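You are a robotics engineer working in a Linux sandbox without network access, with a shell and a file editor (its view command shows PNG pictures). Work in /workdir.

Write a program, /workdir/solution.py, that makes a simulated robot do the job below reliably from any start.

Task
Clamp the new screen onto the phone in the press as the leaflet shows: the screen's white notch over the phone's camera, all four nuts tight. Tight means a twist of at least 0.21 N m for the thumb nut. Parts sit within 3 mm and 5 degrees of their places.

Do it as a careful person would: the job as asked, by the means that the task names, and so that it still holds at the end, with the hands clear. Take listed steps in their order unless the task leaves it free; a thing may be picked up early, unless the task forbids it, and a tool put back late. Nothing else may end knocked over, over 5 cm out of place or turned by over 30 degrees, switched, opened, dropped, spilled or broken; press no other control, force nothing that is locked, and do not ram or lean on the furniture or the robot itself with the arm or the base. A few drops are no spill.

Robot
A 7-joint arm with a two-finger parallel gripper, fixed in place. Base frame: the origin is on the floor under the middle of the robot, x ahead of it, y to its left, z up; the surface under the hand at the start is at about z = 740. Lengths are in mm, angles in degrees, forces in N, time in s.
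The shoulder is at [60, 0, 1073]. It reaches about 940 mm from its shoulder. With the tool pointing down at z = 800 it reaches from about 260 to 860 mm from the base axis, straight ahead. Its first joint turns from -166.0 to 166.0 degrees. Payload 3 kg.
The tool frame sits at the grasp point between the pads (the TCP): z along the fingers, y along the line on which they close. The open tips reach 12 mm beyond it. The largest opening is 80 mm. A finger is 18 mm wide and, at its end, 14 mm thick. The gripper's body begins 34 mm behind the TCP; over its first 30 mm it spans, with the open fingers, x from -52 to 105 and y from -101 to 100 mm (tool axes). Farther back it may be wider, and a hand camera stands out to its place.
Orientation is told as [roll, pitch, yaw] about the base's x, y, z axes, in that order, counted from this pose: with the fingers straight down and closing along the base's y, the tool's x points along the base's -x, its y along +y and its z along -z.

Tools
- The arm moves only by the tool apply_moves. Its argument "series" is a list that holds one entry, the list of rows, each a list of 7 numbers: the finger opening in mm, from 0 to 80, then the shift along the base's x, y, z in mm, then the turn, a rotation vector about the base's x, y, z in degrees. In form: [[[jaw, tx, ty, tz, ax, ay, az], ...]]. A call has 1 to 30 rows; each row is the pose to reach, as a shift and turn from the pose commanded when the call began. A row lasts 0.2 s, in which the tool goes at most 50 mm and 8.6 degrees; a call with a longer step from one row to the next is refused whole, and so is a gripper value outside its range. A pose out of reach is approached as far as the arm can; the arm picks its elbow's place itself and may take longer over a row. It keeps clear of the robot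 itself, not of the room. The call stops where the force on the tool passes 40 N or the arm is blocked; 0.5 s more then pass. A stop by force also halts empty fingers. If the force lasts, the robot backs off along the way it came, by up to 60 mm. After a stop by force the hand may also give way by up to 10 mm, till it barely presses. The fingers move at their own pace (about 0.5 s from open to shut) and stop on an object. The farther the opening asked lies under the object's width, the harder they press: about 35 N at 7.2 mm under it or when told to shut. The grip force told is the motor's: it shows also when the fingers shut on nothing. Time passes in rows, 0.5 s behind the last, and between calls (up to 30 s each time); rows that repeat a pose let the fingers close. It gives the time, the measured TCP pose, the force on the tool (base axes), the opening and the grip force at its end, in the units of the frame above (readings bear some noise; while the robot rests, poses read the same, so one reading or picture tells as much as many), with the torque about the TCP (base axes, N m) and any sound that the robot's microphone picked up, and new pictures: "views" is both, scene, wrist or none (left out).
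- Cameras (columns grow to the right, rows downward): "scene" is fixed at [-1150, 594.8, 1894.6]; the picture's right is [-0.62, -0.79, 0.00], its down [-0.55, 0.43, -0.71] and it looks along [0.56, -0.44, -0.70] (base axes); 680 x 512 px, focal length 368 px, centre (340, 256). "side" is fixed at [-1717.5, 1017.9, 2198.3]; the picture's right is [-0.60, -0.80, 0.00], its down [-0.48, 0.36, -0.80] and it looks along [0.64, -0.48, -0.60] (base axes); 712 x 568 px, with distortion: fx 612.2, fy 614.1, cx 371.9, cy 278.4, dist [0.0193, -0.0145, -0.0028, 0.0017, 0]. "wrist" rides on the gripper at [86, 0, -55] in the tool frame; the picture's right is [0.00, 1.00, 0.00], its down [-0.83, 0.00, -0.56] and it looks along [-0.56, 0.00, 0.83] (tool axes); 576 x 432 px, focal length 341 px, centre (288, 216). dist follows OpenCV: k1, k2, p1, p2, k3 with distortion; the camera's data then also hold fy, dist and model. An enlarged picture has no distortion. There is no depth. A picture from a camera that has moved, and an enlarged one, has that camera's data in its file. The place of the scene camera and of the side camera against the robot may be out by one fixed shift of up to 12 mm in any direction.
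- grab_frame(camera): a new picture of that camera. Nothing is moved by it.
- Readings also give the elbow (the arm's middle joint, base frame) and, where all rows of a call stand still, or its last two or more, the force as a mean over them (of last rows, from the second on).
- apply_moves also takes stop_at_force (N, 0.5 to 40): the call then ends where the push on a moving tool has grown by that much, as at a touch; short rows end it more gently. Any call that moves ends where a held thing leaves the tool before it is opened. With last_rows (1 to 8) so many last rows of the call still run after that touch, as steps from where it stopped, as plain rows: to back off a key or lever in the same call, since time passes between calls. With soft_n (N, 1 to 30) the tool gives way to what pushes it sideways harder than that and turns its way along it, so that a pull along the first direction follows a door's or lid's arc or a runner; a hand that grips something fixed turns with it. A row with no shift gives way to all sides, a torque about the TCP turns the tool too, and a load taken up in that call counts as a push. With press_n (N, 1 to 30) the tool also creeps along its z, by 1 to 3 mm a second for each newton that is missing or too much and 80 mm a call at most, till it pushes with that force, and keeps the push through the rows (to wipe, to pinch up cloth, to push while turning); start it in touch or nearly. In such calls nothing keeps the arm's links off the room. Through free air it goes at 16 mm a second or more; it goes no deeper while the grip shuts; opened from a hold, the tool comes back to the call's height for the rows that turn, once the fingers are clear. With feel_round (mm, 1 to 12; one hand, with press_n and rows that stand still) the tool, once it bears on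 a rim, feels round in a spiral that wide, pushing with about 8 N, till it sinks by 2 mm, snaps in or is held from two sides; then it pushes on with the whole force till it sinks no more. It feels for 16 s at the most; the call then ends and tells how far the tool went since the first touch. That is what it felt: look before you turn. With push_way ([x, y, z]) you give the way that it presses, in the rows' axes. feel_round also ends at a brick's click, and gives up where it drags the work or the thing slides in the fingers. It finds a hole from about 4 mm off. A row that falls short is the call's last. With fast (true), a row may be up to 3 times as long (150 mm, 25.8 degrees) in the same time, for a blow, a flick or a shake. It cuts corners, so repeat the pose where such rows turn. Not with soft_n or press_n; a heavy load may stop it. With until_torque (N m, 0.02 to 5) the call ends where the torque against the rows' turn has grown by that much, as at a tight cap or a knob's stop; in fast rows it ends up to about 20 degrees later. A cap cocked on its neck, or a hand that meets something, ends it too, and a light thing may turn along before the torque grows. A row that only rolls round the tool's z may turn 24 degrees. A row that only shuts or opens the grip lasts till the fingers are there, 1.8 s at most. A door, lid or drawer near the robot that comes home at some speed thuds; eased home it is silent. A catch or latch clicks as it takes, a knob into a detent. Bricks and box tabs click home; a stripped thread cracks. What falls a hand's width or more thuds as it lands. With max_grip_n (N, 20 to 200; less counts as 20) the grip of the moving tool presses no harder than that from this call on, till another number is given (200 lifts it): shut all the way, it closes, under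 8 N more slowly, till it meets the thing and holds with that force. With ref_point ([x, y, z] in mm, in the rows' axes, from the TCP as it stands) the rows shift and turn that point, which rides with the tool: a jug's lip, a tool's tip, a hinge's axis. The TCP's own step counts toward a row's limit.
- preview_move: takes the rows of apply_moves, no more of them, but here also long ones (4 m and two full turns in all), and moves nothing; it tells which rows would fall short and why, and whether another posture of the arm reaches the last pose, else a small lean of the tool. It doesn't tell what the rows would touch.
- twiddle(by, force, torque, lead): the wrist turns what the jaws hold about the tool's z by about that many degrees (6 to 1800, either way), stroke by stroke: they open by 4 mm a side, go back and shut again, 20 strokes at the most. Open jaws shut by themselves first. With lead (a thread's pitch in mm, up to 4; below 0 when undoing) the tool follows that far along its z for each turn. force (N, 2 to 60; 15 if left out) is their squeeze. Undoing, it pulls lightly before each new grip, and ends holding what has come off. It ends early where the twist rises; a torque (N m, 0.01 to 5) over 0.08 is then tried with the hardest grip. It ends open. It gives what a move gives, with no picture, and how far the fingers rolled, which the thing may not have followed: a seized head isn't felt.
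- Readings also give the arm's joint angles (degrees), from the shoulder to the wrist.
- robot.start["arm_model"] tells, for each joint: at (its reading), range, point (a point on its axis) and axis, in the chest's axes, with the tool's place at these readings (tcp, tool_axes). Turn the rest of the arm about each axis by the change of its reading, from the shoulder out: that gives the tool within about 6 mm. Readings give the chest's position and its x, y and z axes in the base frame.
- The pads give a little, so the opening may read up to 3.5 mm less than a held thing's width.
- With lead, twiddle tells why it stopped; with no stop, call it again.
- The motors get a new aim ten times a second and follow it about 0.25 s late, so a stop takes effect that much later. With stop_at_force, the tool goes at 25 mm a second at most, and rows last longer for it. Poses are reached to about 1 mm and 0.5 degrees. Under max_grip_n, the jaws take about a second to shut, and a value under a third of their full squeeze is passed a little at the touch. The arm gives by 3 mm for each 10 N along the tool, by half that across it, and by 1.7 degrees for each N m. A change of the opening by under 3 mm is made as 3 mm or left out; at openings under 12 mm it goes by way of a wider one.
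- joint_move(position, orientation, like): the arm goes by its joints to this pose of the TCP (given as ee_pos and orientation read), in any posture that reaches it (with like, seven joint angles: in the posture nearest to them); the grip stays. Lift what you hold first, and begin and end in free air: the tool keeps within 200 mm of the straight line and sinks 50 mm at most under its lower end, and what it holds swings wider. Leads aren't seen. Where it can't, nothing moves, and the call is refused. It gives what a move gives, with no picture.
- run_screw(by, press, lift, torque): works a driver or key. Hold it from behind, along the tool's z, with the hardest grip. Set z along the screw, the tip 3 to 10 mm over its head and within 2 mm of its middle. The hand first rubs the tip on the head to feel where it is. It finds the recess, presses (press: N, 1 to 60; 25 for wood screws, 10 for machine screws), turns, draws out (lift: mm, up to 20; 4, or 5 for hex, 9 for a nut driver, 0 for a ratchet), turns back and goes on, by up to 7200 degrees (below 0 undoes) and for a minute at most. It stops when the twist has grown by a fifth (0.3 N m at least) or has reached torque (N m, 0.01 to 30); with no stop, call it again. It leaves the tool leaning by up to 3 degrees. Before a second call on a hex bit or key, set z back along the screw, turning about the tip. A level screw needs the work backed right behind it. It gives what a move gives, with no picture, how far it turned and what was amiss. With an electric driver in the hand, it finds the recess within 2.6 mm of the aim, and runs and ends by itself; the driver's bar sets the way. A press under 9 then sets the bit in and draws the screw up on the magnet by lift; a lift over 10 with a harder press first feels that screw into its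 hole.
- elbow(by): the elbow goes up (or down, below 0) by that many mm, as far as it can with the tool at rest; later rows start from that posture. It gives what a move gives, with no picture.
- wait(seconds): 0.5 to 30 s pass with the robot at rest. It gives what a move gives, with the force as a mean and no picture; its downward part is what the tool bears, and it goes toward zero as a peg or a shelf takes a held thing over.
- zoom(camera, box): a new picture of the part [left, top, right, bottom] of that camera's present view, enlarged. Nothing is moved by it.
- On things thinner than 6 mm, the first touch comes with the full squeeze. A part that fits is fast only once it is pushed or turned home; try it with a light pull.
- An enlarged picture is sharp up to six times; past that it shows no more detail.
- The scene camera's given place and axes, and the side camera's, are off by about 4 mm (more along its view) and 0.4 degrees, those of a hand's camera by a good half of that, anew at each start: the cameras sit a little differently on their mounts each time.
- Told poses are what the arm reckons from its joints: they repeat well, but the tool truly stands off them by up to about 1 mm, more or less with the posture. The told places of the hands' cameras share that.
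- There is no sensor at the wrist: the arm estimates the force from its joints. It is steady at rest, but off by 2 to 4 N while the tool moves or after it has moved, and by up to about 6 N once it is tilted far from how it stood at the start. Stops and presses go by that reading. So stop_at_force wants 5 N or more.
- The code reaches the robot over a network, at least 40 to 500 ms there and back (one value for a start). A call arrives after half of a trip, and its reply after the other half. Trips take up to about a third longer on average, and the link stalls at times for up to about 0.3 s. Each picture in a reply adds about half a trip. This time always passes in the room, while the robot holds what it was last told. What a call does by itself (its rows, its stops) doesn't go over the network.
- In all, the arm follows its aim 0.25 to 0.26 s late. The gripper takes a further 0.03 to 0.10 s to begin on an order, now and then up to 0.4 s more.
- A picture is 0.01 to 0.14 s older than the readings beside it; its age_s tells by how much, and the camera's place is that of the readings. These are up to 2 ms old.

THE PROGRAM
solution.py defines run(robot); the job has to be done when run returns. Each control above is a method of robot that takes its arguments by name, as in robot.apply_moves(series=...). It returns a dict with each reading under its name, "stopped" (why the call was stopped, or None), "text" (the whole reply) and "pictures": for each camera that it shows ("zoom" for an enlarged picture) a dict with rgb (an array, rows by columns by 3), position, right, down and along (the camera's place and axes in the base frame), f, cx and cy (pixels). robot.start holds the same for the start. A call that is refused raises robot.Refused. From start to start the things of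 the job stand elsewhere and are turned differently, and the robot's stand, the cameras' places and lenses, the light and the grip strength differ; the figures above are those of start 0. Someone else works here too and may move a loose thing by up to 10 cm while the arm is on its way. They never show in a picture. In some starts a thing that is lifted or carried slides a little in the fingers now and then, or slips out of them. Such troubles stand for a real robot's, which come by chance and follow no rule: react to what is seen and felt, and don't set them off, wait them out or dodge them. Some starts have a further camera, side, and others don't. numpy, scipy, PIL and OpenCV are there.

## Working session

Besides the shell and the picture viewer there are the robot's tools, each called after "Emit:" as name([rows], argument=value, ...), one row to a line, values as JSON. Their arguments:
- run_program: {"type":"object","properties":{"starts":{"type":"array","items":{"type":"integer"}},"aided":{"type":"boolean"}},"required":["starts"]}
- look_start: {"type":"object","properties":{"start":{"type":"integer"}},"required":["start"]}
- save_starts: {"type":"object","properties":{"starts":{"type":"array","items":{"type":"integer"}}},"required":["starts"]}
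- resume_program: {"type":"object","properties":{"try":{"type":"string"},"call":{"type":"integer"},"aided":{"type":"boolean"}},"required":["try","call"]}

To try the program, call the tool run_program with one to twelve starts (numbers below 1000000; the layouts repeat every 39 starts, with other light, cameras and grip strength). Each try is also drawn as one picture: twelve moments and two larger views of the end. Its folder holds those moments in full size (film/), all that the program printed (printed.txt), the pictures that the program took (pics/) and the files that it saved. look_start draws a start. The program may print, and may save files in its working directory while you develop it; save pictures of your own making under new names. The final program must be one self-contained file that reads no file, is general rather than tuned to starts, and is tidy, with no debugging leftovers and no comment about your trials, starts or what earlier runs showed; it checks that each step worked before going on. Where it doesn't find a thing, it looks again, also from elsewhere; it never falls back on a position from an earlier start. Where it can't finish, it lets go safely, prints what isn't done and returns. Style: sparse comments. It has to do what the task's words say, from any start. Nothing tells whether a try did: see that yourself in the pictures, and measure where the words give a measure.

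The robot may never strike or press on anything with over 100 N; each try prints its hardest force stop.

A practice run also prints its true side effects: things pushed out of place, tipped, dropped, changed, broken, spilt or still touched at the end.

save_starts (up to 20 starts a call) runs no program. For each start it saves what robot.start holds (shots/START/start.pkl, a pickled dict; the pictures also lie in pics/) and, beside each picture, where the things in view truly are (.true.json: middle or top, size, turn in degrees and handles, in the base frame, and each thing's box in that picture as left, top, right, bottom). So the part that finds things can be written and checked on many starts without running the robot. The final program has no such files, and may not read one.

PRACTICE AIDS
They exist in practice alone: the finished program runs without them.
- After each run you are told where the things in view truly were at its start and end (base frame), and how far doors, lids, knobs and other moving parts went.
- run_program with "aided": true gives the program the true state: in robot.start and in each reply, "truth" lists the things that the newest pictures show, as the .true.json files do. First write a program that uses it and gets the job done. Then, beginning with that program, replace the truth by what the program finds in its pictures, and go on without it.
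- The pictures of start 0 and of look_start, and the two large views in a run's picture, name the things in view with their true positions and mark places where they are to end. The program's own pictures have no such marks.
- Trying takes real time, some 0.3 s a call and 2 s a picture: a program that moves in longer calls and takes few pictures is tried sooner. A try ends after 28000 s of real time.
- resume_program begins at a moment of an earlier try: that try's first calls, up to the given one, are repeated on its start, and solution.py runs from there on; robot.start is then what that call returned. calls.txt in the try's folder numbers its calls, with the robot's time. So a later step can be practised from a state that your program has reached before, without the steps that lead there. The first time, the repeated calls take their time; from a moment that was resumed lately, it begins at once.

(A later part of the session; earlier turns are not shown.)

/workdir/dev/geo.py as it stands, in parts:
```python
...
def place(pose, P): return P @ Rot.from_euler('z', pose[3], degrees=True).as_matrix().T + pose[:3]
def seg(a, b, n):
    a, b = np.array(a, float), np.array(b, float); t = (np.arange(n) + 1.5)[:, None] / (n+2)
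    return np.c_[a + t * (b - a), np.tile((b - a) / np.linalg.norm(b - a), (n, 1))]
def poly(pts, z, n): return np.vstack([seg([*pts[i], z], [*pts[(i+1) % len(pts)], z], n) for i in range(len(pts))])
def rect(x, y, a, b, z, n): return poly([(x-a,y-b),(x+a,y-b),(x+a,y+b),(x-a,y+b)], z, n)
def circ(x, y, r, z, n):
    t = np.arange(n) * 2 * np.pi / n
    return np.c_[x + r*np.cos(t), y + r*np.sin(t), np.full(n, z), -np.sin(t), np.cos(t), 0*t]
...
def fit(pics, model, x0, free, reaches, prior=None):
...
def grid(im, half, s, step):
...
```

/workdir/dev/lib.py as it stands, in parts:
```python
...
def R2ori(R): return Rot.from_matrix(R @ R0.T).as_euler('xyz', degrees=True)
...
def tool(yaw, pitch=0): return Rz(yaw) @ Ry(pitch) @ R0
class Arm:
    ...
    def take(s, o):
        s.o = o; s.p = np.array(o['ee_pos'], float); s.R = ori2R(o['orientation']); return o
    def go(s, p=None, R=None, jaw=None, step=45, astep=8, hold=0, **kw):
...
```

View /workdir/tmp/m.png

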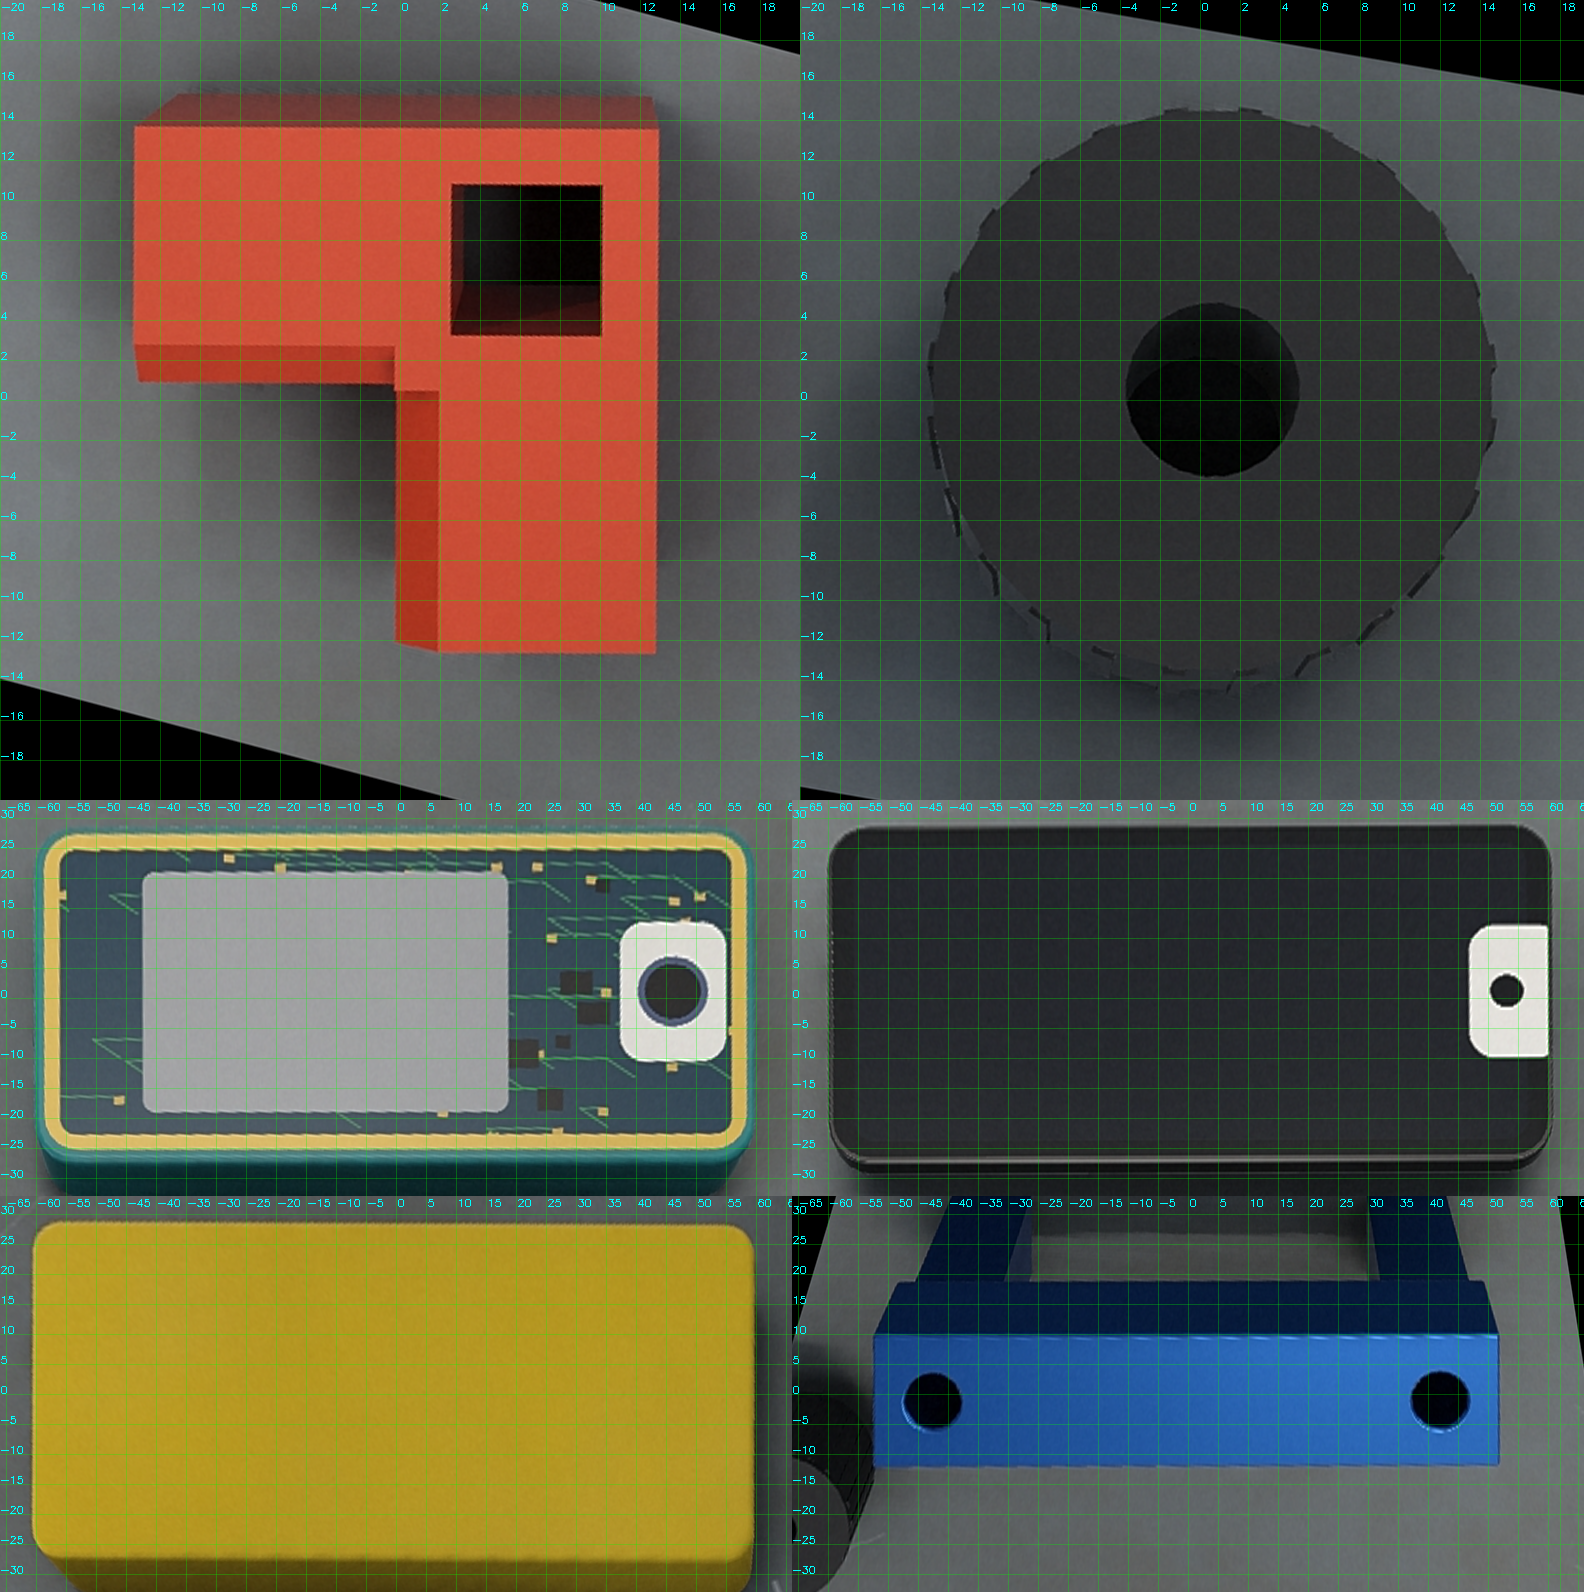

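```bash
cd /workdir; cat > dev/e3.py <<'E'
def run(robot):
    a = Arm(robot)
    log=[]
    sc = robot.start['pictures']['scene']
    def proj(pic, P):
        d = np.array(P) - pic['position']; z = d @ pic['along']
        return pic['cx'] + pic['f'] * (d @ pic['right']) / z, pic['cy'] + pic['f'] * (d @ pic['down']) / z
    print(robot.start['truth'])
    a.go([60,400,1150], tool(90))
    # hand side-on to the scene camera
    P = np.array([130., 520, 1450])
    v = sc['position'] - P; v /= np.linalg.norm(v)
    side = np.cross(v, [0,0,1.]); side /= np.linalg.norm(side)
    z = np.cross(side, v); z = -z if z[2] > 0 else z
    a.go(P, tool(90,-50))
    for y in (v, side):
        for sg in (1,-1):
            R = np.c_[np.cross(sg*y, z), sg*y, z]
            try:
                o = a.take(robot.joint_move(position=P.tolist(), orientation=R2ori(R).tolist()))
            except robot.Refused as e:
                print('refused', e); continue
            a.cp, a.cR = a.p.copy(), a.R.copy()
            u = proj(sc, a.p - 60*a.R[:,2])
            o = robot.zoom(camera='scene', box=[u[0]-80,u[1]-60,u[0]+80,u[1]+60])
            log.append(dict(pic=o['pictures']['zoom'], p=a.p, R=a.R))
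    pickle.dump(log, open('hand.pkl','wb'))
    o = a.take(robot.joint_move(position=[250,500,900], orientation=[0,0,70], like=[70,0,0,120,0,60,0])); a.cp, a.cR = a.p.copy(), a.R.copy()
    for r, t in ((780,0),(790,0),(800,0),(810,0),(810,10),(830,10),(840,20),(860,20),(880,30),(900,40)):
        p = np.array([60+r*np.cos(1.22), r*np.sin(1.22), 760]); R = tool(70,-t)
        o = robot.preview_move(series=[[[80, *(p-a.p), *Rot.from_matrix(R@a.R.T).as_rotvec(degrees=True)]]])
        print(r, t, o['text'], [k for k in o])
E
cat dev/lib.py dev/e3.py > solution.py
```

```text
(no output)
```

Emit:
run_program(starts=[18], aided=true)

```text
start 18: the program ran to its end; ended at 24 s after 21 calls; force stops 0; side effects: none; picture: runs/006_start18/film.png
truly, at the start (base frame, mm): press base middle [389.0, 470.0, 773.0], turned 47.0 degrees; corner guide middle [85.0, 525.0, 756.0], turned 5.0 degrees; corner guide middle [182.0, 553.0, 756.0], turned 166.0 degrees; corner guide middle [101.0, 623.0, 756.0], turned 148.0 degrees; corner guide middle [63.0, 704.0, 756.0], turned 70.0 degrees; screenless phone middle [255.0, 704.0, 750.0], turned -67.0 degrees; new screen middle [202.0, 619.0, 755.0], turned -45.0 degrees; rubber press pad middle [569.0, 336.0, 751.0], turned -113.0 degrees; clamp bridge middle [404.0, 287.0, 762.0], turned 96.0 degrees; clamp bridge middle [458.0, 156.0, 762.0], turned 56.0 degrees; thumb nut middle [553.0, 202.0, 753.0], turned -168.0 degrees; thumb nut middle [644.0, 175.0, 753.0], turned 58.0 degrees; thumb nut middle [631.0, 255.0, 753.0], turned 179.0 degrees; thumb nut middle [696.0, 264.0, 753.0], turned 108.0 degrees
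truly, at the end (base frame, mm): press base middle [389.0, 470.0, 773.0], turned 47.0 degrees; corner guide middle [85.0, 525.0, 756.0], turned 5.0 degrees; corner guide middle [182.0, 553.0, 756.0], turned 166.0 degrees; corner guide middle [101.0, 623.0, 756.0], turned 148.0 degrees; corner guide middle [63.0, 704.0, 756.0], turned 70.0 degrees; screenless phone middle [255.0, 704.0, 750.0], turned -67.0 degrees; new screen middle [202.0, 619.0, 755.0], turned -45.0 degrees; rubber press pad middle [569.0, 336.0, 751.0], turned -113.0 degrees; clamp bridge middle [404.0, 287.0, 762.0], turned 96.0 degrees; clamp bridge middle [458.0, 156.0, 762.0], turned 56.0 degrees; thumb nut middle [553.0, 202.0, 753.0], turned -168.0 degrees; thumb nut middle [644.0, 175.0, 753.0], turned 58.0 degrees; thumb nut middle [631.0, 255.0, 753.0], turned 179.0 degrees; thumb nut middle [696.0, 264.0, 753.0], turned 108.0 degrees; grey work mat middle [354.0, 467.0, 747.0], turned -45.0 degrees; screen press leaflet middle [590.0, 709.0, 873.0], turned -39.0 degrees
6.0, 755.0]}, {'name': 'new screen', 'centre': [202.0, 619.0, 755.0], 'size': [118.0, 54.0, 2.0], 'yaw': -45.0, 'tilt': 0, 'foot_top_z': [754.0, 756.0]}, {'name': 'rubber press pad', 'centre': [569.0, 336.0, 751.0], 'size': [120.0, 56.0, 10.0], 'yaw': -113.0, 'tilt': 0, 'foot_top_z': [746.0, 756.0]}, {'name': 'clamp bridge', 'centre': [404.0, 287.0, 762.0], 'size': [22.0, 104.0, 32.0], 'yaw': 96.0, 'tilt': 0, 'foot_top_z': [746.0, 778.0]}, {'name': 'clamp bridge', 'centre': [458.0, 156.0, 762.0], 'size': [22.0, 104.0, 32.0], 'yaw': 56.0, 'tilt': 0, 'foot_top_z': [746.0, 778.0]}, {'name': 'thumb nut', 'centre': [553.0, 202.0, 753.0], 'size': [28.0, 28.0, 15.0], 'yaw': -168.0, 'tilt': 0, 'foot_top_z': [746.0, 761.0]}, {'name':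 'thumb nut', 'centre': [644.0, 175.0, 753.0], 'size': [28.0, 28.0, 15.0], 'yaw': 58.0, 'tilt': 0, 'foot_top_z': [746.0, 761.0]}, {'name': 'thumb nut', 'centre': [631.0, 255.0, 753.0], 'size': [28.0, 28.0, 15.0], 'yaw': 179.0, 'tilt': 0, 'foot_top_z': [746.0, 761.0]}, {'name': 'thumb nut', 'centre': [696.0, 264.0, 753.0], 'size': [28.0, 28.0, 15.0], 'yaw': 108.0, 'tilt': 0, 'foot_top_z': [746.0, 761.0]}]
780 0 every row is in reach ['stopped', 'text', 'every row is in reach', 'truth', 'pictures']
790 0 every row is in reach ['stopped', 'text', 'every row is in reach', 'truth', 'pictures']
800 0 every row is in reach ['stopped', 'text', 'every row is in reach', 'truth', 'pictures']
810 0 would fall short: row 1 (row 1: the arm is stretched; short by 11.0 mm and 0.0 degrees; no clear posture reaches the last pose from here; it does with the tool turned by [28.0, -10.0, 0.0] degrees about the base axes) ['stopped', 'text', 'would fall short', 'truth', 'pictures']
810 10 every row is in reach ['stopped', 'text', 'every row is in reach', 'truth', 'pictures']
830 10 every row is in reach ['stopped', 'text', 'every row is in reach', 'truth', 'pictures']
840 20 every row is in reach ['stopped', 'text', 'every row is in reach', 'truth', 'pictures']
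860 20 every row is in reach ['stopped', 'text', 'every row is in reach', 'truth', 'pictures']
880 30 would fall short: row 1 (row 1: the arm is stretched; short by 3.0 mm and 0.0 degrees; no clear posture reaches the last pose from here) ['stopped', 'text', 'would fall short', 'truth', 'pictures']
900 40 would fall short: row 1 (row 1: the arm is stretched; short by 12.0 mm and 1.0 degrees; no clear posture reaches the last pose from here) ['stopped', 'text', 'would fall short', 'truth', 'pictures']
```

```bash
cd /workdir; cat > dev/g2.py <<'E'
from geo import *
L = pickle.load(open('runs/006_start18/hand.pkl','rb'))
out=[]
for l in L:
    pic=l['pic']; R=l['R']; p=l['p']
    ax = 0 if abs(R[:,0]@(pic['position']-p))<abs(R[:,1]@(pic['position']-p)) else 1
    s=3
    A,Z=np.meshgrid(np.arange(-130*s,130*s)/s,np.arange(-200*s,30*s)/s)
    P=p+A.ravel()[:,None]*R[:,ax]+Z.ravel()[:,None]*R[:,2]
    uv=(proj(pic,np.zeros(6),P)-.5).astype(np.float32).reshape(*A.shape,2)
    im=cv2.remap(pic['rgb'],uv[...,0],uv[...,1],cv2.INTER_CUBIC)[...,::-1].copy()
    for x in range(-120,130,20):
        u=(x+130)*s; im[:,u]=im[:,u]*.6+np.array([0,100,0]); cv2.putText(im,str(x),(u,10),0,.35,(0,0,255),1)
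    for x in range(-180,30,20):
        u=(x+200)*s; im[u]=im[u]*.6+np.array([0,100,0]); cv2.putText(im,str(x),(0,u),0,.35,(0,0,255),1)
    cv2.putText(im,'xy'[ax],(20,40),0,1,(0,0,255),2)
    out.append(im)
while len(out)<4: out.append(out[0]*0)
cv2.imwrite('tmp/m.png',np.vstack([np.hstack(out[:2]),np.hstack(out[2:])]))
E
python3 dev/g2.py
```

```text
(no output)
```

View /workdir/tmp/m.png

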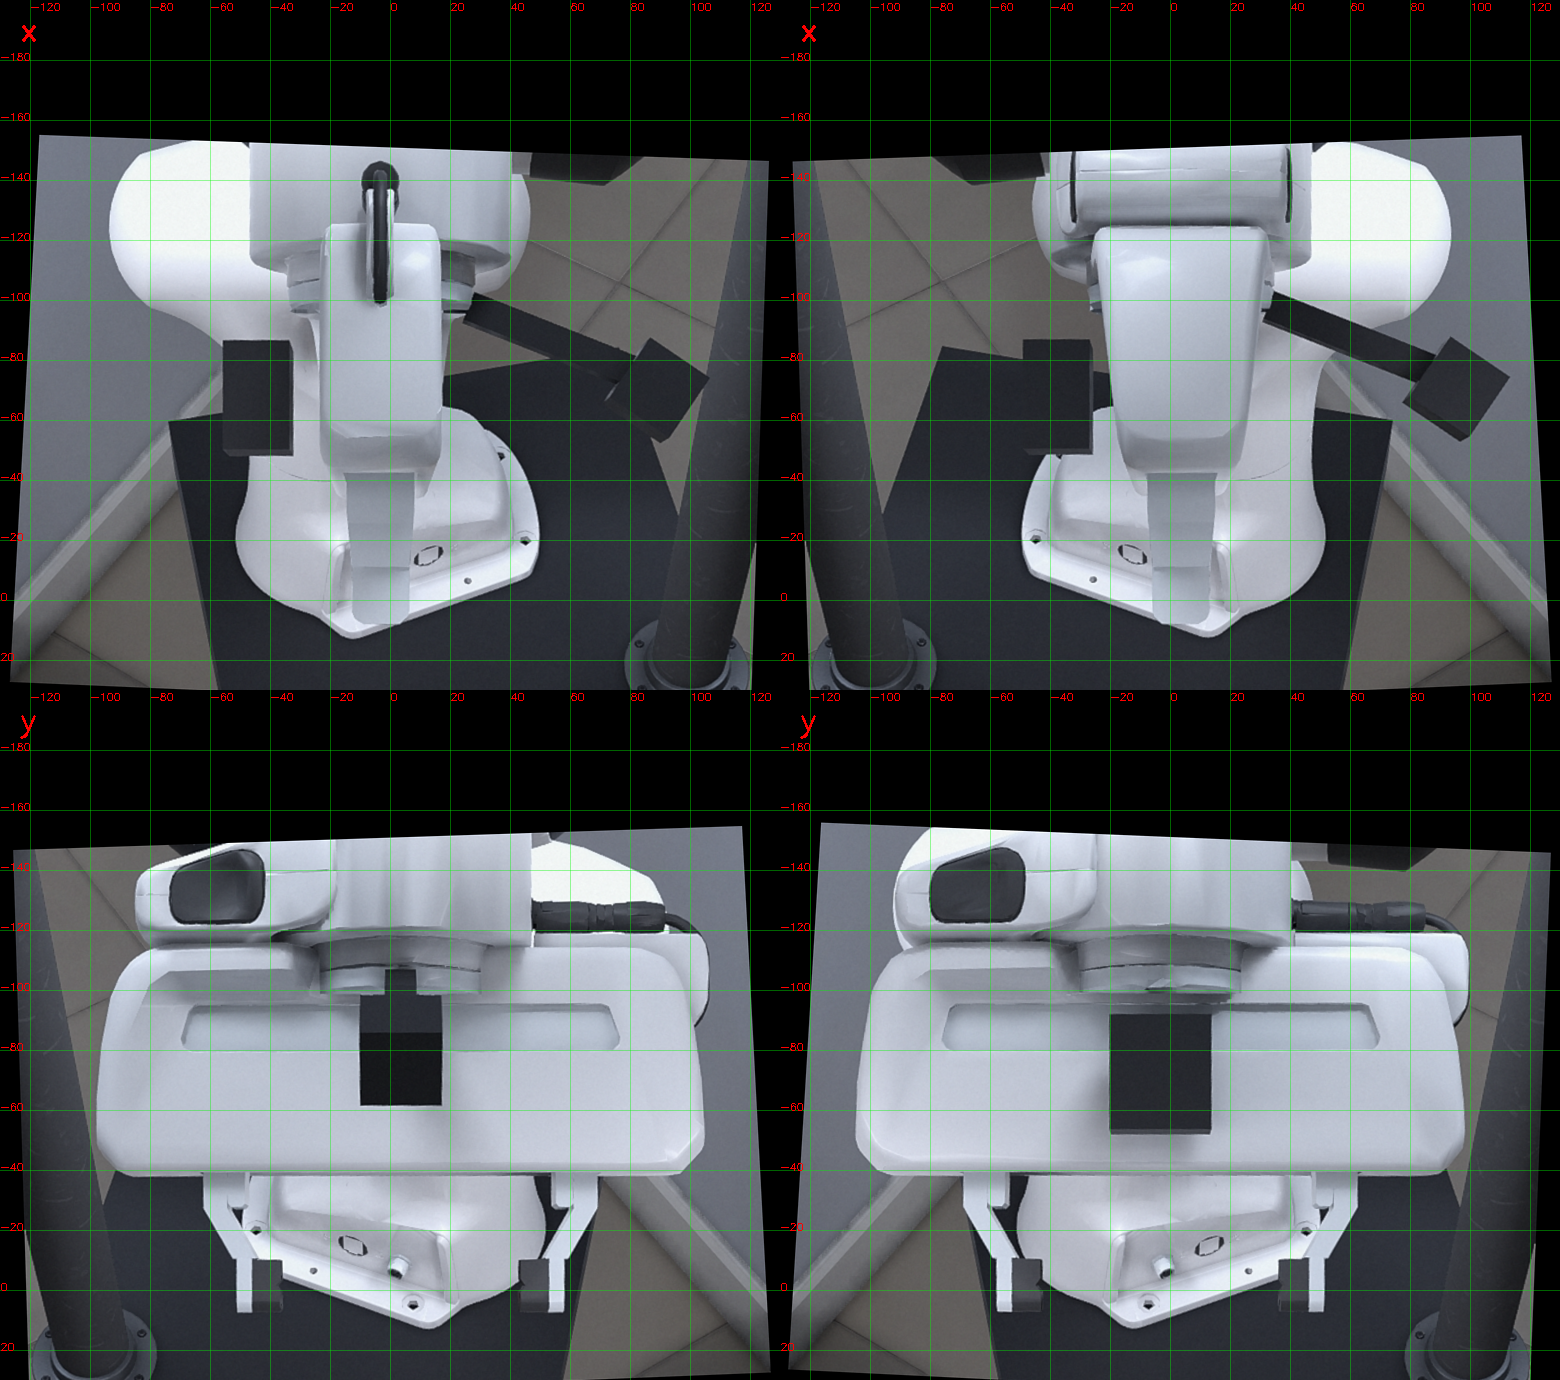

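```bash
cd /workdir; cat > dev/lay.py <<'E'
import json, numpy as np, cv2
from scipy.spatial.transform import Rotation as Rot
def things(i):
    th={}
    for c in ['scene','wrist','side']:
        for x in json.load(open(f'shots/{i}/pics/000_{c}.true.json'))['things']: th[(x['name'],tuple(x['centre']))]=x
    return list(th.values())
def Rz(a): return Rot.from_euler('z',a,degrees=True).as_matrix()
def reach(p,z):
    s=np.array([60,0,1073])-(p-207*z); a=s@z; rho=np.linalg.norm(s-a*z)
    return 719.4-np.hypot(a,rho-88)
def outline(t):
    a,b=t['size'][0]/2,t['size'][1]/2
    if 'nut' in t['name']:
        k=np.linspace(0,6.28,40); P=np.c_[a*np.cos(k),a*np.sin(k)]
    else:
        k=np.linspace(-1,1,60); P=np.vstack([np.c_[a*k,0*k+b],np.c_[a*k,0*k-b],np.c_[0*k+a,b*k],np.c_[0*k-a,b*k]])
    return P@Rz(t['yaw'])[:2,:2].T+t['centre'][:2]
if __name__=='__main__':
  for i in range(29):
    T=things(i); s=''
    P=[t for t in T if 'mat' not in t['name'] and 'leaf' not in t['name']]
    for t in P:
        c=np.array(t['centre']); c[2]=762
        if reach(c,np.array([0,0,-1.]))<10:
            best={}
            for off in (0,20,40):
              for roll in (0,6):
                best[off,roll]=max(reach(c+R@[o,0,0],R@Rot.from_euler('xy',[rl,pt],degrees=True).apply([0,0,-1.])) for R in ([Rz(t['yaw'])] if 'guide' not in t['name'] else [Rz(t['yaw']),Rz(t['yaw']+90)]) for o in (-off,off) for pt in range(-30,31,5) for rl in (-roll,roll))
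            s+=f"\n      far {t['name']} r={np.hypot(c[0]-60,c[1]):.0f} "+str({k:round(v) for k,v in best.items()})
    G=[]
    for a in range(len(P)):
        for b in range(a):
            d=np.linalg.norm(outline(P[a])[:,None]-outline(P[b]),axis=2).min()
            if d<22: G.append(f"{P[a]['name'].split()[-1]}-{P[b]['name'].split()[-1]} {d:.0f}")
    sc=[t for t in T if t['name']=='new screen'][0]; R=Rz(sc['yaw']); m=np.array(sc['centre'])+R@[215,0,0]
    loc={t['name'].split()[-1]:None for t in P}
    Q=np.vstack([(np.c_[outline(t),np.zeros(len(outline(t)))]-m)@R for t in P])
    lf=[np.round((np.array(t['centre'])-m)@R)[:2].tolist()+[t['yaw']-sc['yaw']] for t in T if 'leaf' in t['name']]
    print(i,G,Q.min(0)[:2].round(),Q.max(0)[:2].round(),lf,s)
E
python3 dev/lay.py
```

```text
0 ['screen-guide 17'] [-331. -200.] [476. 163.] [] 
1 [] [-438. -153.] [411. 137.] [] 
      far corner guide r=812 {(0, 0): 62, (0, 6): 64, (20, 0): 80, (20, 6): 83, (40, 0): 99, (40, 6): 101}
2 ['nut-base 22'] [-411. -163.] [437. 175.] [] 
      far screenless phone r=800 {(0, 0): 69, (0, 6): 74, (20, 0): 86, (20, 6): 92, (40, 0): 104, (40, 6): 109}
3 [] [-435. -188.] [414. 151.] [[-47.0, 323.0, -3.0]] 
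4 ['screen-guide 15', 'bridge-pad 21'] [-385. -172.] [438. 197.] [] 
5 ['screen-phone 16'] [-320. -141.] [412. 169.] [[54.0, 330.0, 3.0]] 
      far screenless phone r=805 {(0, 0): 57, (0, 6): 65, (20, 0): 72, (20, 6): 80, (40, 0): 86, (40, 6): 95}
6 ['guide-guide 14'] [-328. -182.] [416. 170.] [] 
      far screenless phone r=817 {(0, 0): 25, (0, 6): 39, (20, 0): 34, (20, 6): 49, (40, 0): 43, (40, 6): 58}
7 ['screen-guide 21', 'nut-pad 21'] [-371. -185.] [407. 170.] [] 
      far corner guide r=822 {(0, 0): 36, (0, 6): 46, (20, 0): 50, (20, 6): 60, (40, 0): 63, (40, 6): 73}
8 ['screen-phone 19', 'nut-pad 21'] [-443. -170.] [442. 139.] [[52.0, 330.0, -8.0]] 
9 [] [-453. -190.] [433. 180.] [] 
      far corner guide r=791 {(0, 0): 71, (0, 6): 78, (20, 0): 86, (20, 6): 94, (40, 0): 100, (40, 6): 109}
      far corner guide r=817 {(0, 0): 58, (0, 6): 59, (20, 0): 77, (20, 6): 78, (40, 0): 96, (40, 6): 97}
      far screenless phone r=839 {(0, 0): -9, (0, 6): 8, (20, 0): -2, (20, 6): 14, (40, 0): 4, (40, 6): 20}
10 [] [-412. -180.] [475. 164.] [] 
      far screenless phone r=796 {(0, 0): 42, (0, 6): 57, (20, 0): 51, (20, 6): 65, (40, 0): 59, (40, 6): 74}
11 ['screen-guide 15', 'bridge-guide 19'] [-395. -186.] [396. 177.] [] 
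12 ['screen-guide 16'] [-443. -185.] [453. 202.] [] 
      far screenless phone r=797 {(0, 0): 76, (0, 6): 79, (20, 0): 95, (20, 6): 97, (40, 0): 114, (40, 6): 116}
13 ['bridge-pad 21'] [-344. -202.] [447. 186.] [] 
      far screenless phone r=805 {(0, 0): 62, (0, 6): 68, (20, 0): 78, (20, 6): 84, (40, 0): 94, (40, 6): 101}
14 ['bridge-guide 17'] [-444. -157.] [431. 156.] [[73.0, 300.0, -3.0]] 
15 ['bridge-base 16'] [-412. -196.] [432. 166.] [] 
16 [] [-459. -186.] [416. 183.] [] 
      far corner guide r=815 {(0, 0): 49, (0, 6): 56, (20, 0): 64, (20, 6): 72, (40, 0): 79, (40, 6): 87}
      far screenless phone r=859 {(0, 0): 2, (0, 6): 11, (20, 0): 16, (20, 6): 26, (40, 0): 30, (40, 6): 40}
17 [] [-426. -183.] [395. 177.] [] 
18 ['screen-guide 16'] [-391. -168.] [425. 146.] [] 
19 ['screen-base 20', 'bridge-bridge 18'] [-430. -197.] [394. 208.] [] 
20 ['guide-guide 17', 'screen-guide 12'] [-354. -196.] [442. 136.] [] 
21 [] [-420. -196.] [422. 178.] [] 
22 ['guide-guide 15', 'bridge-pad 19', 'nut-bridge 21'] [-368. -192.] [437. 170.] [] 
      far corner guide r=796 {(0, 0): 68, (0, 6): 75, (20, 0): 84, (20, 6): 91, (40, 0): 100, (40, 6): 107}
      far screenless phone r=813 {(0, 0): 39, (0, 6): 51, (20, 0): 51, (20, 6): 63, (40, 0): 62, (40, 6): 74}
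23 ['screen-base 15', 'bridge-guide 21', 'nut-nut 21'] [-431. -197.] [460. 175.] [] 
      far screenless phone r=814 {(0, 0): 47, (0, 6): 56, (20, 0): 61, (20, 6): 70, (40, 0): 76, (40, 6): 85}
24 [] [-414. -190.] [416. 178.] [] 
      far screenless phone r=850 {(0, 0): -40, (0, 6): -22, (20, 0): -39, (20, 6): -20, (40, 0): -37, (40, 6): -18}
      far thumb nut r=819 {(0, 0): 51, (0, 6): 56, (20, 0): 69, (20, 6): 73, (40, 0): 86, (40, 6): 91}
25 ['guide-guide 22'] [-434. -169.] [403. 199.] [] 
26 [] [-321. -199.] [480. 207.] [[56.0, 314.0, -5.0]] 
27 ['screen-phone 17', 'bridge-pad 18'] [-397. -188.] [441. 176.] [] 
28 ['screen-guide 14', 'screen-phone 13'] [-412. -195.] [432. 176.] [] 
```

```bash
cd /workdir; cat > dev/g3.py <<'E'
from geo import *
import json
L = pickle.load(open('runs/005_start3/geo3.pkl','rb'))
G = lambda n: [l['pic'] for l in L if l['name']==n]
xc,c = pickle.load(open('tmp/cal3.pkl','rb'))
base = {k:xc[k] for k in 'tx ty tz rx ry rz fs'.split()}
def F(n,m,x,free,r=(6,4,2,1.5),ks=None):
    print(n); p=G(n); p=p if ks is None else [p[k] for k in ks]
    return fit(p,m,{**base,**x},free.split(),r)
mg=lambda y: np.vstack([poly([(y['a'],y['a']),(-y['a'],y['a']),(-y['a'],y['c']),(y['i'],y['c']),(y['i'],y['i']),(y['c'],y['i']),(y['c'],-y['a']),(y['a'],-y['a'])],20,10),rect(y['hc'],y['hc'],y['hh'],y['hh'],20,8)])
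xg,_,pg=F('guide',mg,dict(x=405.3,y=403,z=746.7,yaw=-175,a=13,c=2.1,i=0,hc=6.5,hh=3.75),'x y z yaw',(12,8,4))
xg,_,pg=F('guide',mg,xg,'x y z yaw a c hc hh')
mg2=lambda y: np.vstack([seg([-13,0,y['ch']],[0,0,y['ch']],20),seg([0,-13,y['ch']],[0,0,y['ch']],20)])
F('guide',mg2,{**xg,'ch':16},'ch',(10,4,2),[2])
mn=lambda y: np.vstack([circ(0,0,y['r'],15,40),circ(0,0,y['h'],15,30)])
xn,_,pn=F('nut',mn,dict(x=389.6,y=-261,z=746.7,yaw=0,r=14,h=4.3),'x y z r h',(12,8,4,2))
mb=lambda y: np.vstack([rect(0,0,y['a'],y['b'],32,20),circ(y['s'],0,y['h'],32,20),circ(-y['s'],0,y['h'],32,20)])
xb,_,pb=F('bridge',mb,dict(x=504,y=-197.5,z=746.7,yaw=94,a=52,b=11,s=42,h=4.8),'x y z yaw a b s h')
mp=lambda y: np.vstack([seg([-50,j*y[k+'y'],9],[50,j*y[k+'y'],9],20) for j in (1,-1) for k in 'oi']+[seg([j*y[k+'x'],-19,9],[j*y[k+'x'],19,9],10) for j in (1,-1) for k in 'oi']+[rect(y['bx'],0,y['ba'],y['bb'],9,10),circ(y['cx'],0,y['cr'],9,16),rect(y['px'],0,y['pa'],y['pb'],9,3)])
xp,_,pp=F('phone',mp,dict(x=598,y=74,z=746.7,yaw=-84,ox=58.5,oy=26.3,ix=56,iy=23.7,bx=-11.6,ba=30.4,bb=20,cx=46,cr=5.8,px=46.2,pa=8.8,pb=11.5),'x y z yaw',(5,4,3))
xp,_,pp=F('phone',mp,xp,'x y z yaw ox oy ix iy bx ba bb cx cr px pa pb',(3,2,2))
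ms=lambda y: np.vstack([rect(0,0,y['a'],y['b'],2,20),circ(y['cx'],0,y['cr'],2,16),seg([y['nx'],-7,2],[y['nx'],7,2],10),seg([51,y['ny'],2],[58,y['ny'],2],6),seg([51,-y['ny'],2],[58,-y['ny'],2],6)])
xs,_,ps=F('screen',ms,dict(x=481,y=277,z=754.7,yaw=-90,a=59,b=27,cx=52.3,cr=2.8,nx=46,ny=11),'x y z yaw a b cx cr nx ny',(5,4,3,2))
md=lambda y: rect(0,0,y['a'],y['b'],10,20)
F('pad',md,dict(x=367.5,y=-160.5,z=746.7,yaw=-110,a=60,b=28),'x y z yaw a b',(5,4,3,2))
def side(pic,pose,y,half,s):
    X,Z=np.meshgrid(np.arange(-half[0]*s,half[0]*s)/s,-np.arange(-half[1]*s,half[1]*s)/s)
    P=place(pose,np.c_[X.ravel(),np.full(X.size,y),Z.ravel()]); uv=(proj(pic,c,P)-.5).astype(np.float32).reshape(*X.shape,2)
    im=cv2.remap(pic['rgb'],uv[...,0],uv[...,1],cv2.INTER_CUBIC)
    return grid((255*(im/255.)**.5).astype(np.uint8),half,s,2)
o=[side(G('bridge')[0],pb,y,(56,36),14)[:560] for y in (11,8)]
cv2.imwrite('tmp/m.png',np.vstack(o))
pic=json.load(open('runs/004_start3/pics/001_wrist.json')); pic={k:np.array(v) for k,v in pic.items()}
uv=np.array([[103,75],[476,75],[479,346],[96,343]],float)
def res(v):
    x,y,z,yaw,t,w,h=v
    P=np.array([[-w,0,0],[w,0,0],[w,h*np.sin(t),h*np.cos(t)],[-w,h*np.sin(t),h*np.cos(t)]])*[-1,1,1]
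    return np.r_[(proj(pic,c,place(np.array([x,y,z,yaw]),P))-uv).ravel(),(w-210)*10]
s=least_squares(res,[710,110,745,-93,.6,210,320]); print(s.x,np.degrees(s.x[4]),s.fun)
E
python3 dev/g3.py
```

```text
guide
median res px 0.716 n 303 {'x': 405.217, 'y': 403.07, 'z': 747.462, 'yaw': -175.219}
guide
median res px 0.169 n 190 {'x': 405.261, 'y': 403.155, 'z': 747.499, 'yaw': -175.377, 'a': 13.065, 'c': 2.204, 'hc': 6.515, 'hh': 3.763}
guide
median res px 0.067 n 20 {'ch': 16.555}
nut
median res px 0.452 n 117 {'x': 389.544, 'y': -261.227, 'z': 747.584, 'r': 13.97, 'h': 4.306}
bridge
median res px 0.163 n 198 {'x': 503.291, 'y': -196.6, 'z': 747.35, 'yaw': 94.185, 'a': 51.794, 'b': 10.696, 's': 42.005, 'h': 4.682}
phone
median res px 0.714 n 466 {'x': 596.925, 'y': 73.951, 'z': 747.662, 'yaw': -83.948}
phone
median res px 0.25 n 482 {'x': 596.787, 'y': 73.809, 'z': 747.939, 'yaw': -83.882, 'ox': 58.043, 'oy': 26.041, 'ix': 55.504, 'iy': 23.462, 'bx': -11.527, 'ba': 30.201, 'bb': 19.829, 'cx': 45.792, 'cr': 5.759, 'px': 45.876, 'pa': 8.772, 'pb': 11.466}
screen
median res px 0.169 n 253 {'x': 479.747, 'y': 277.151, 'z': 756.121, 'yaw': -89.766, 'a': 59.007, 'b': 27.12, 'cx': 52.17, 'cr': 2.685, 'nx': 45.898, 'ny': 11.003}
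pad
median res px 0.068 n 133 {'x': 367.271, 'y': -160.441, 'z': 746.68, 'yaw': -110.228, 'a': 60.7, 'b': 27.903}
[ 7.08783376e+02  1.14150630e+02  7.45045339e+02 -9.27910365e+01
  5.07547666e-01  2.10000000e+02  2.99849922e+02] 29.080339135704858 [-4.00326048e-01 -3.88404736e-01 -4.05641954e-01  3.82506380e-01
  3.95847658e-01 -2.53058488e-01  3.89030066e-01  2.58110013e-01
 -1.82495796e-09]
```

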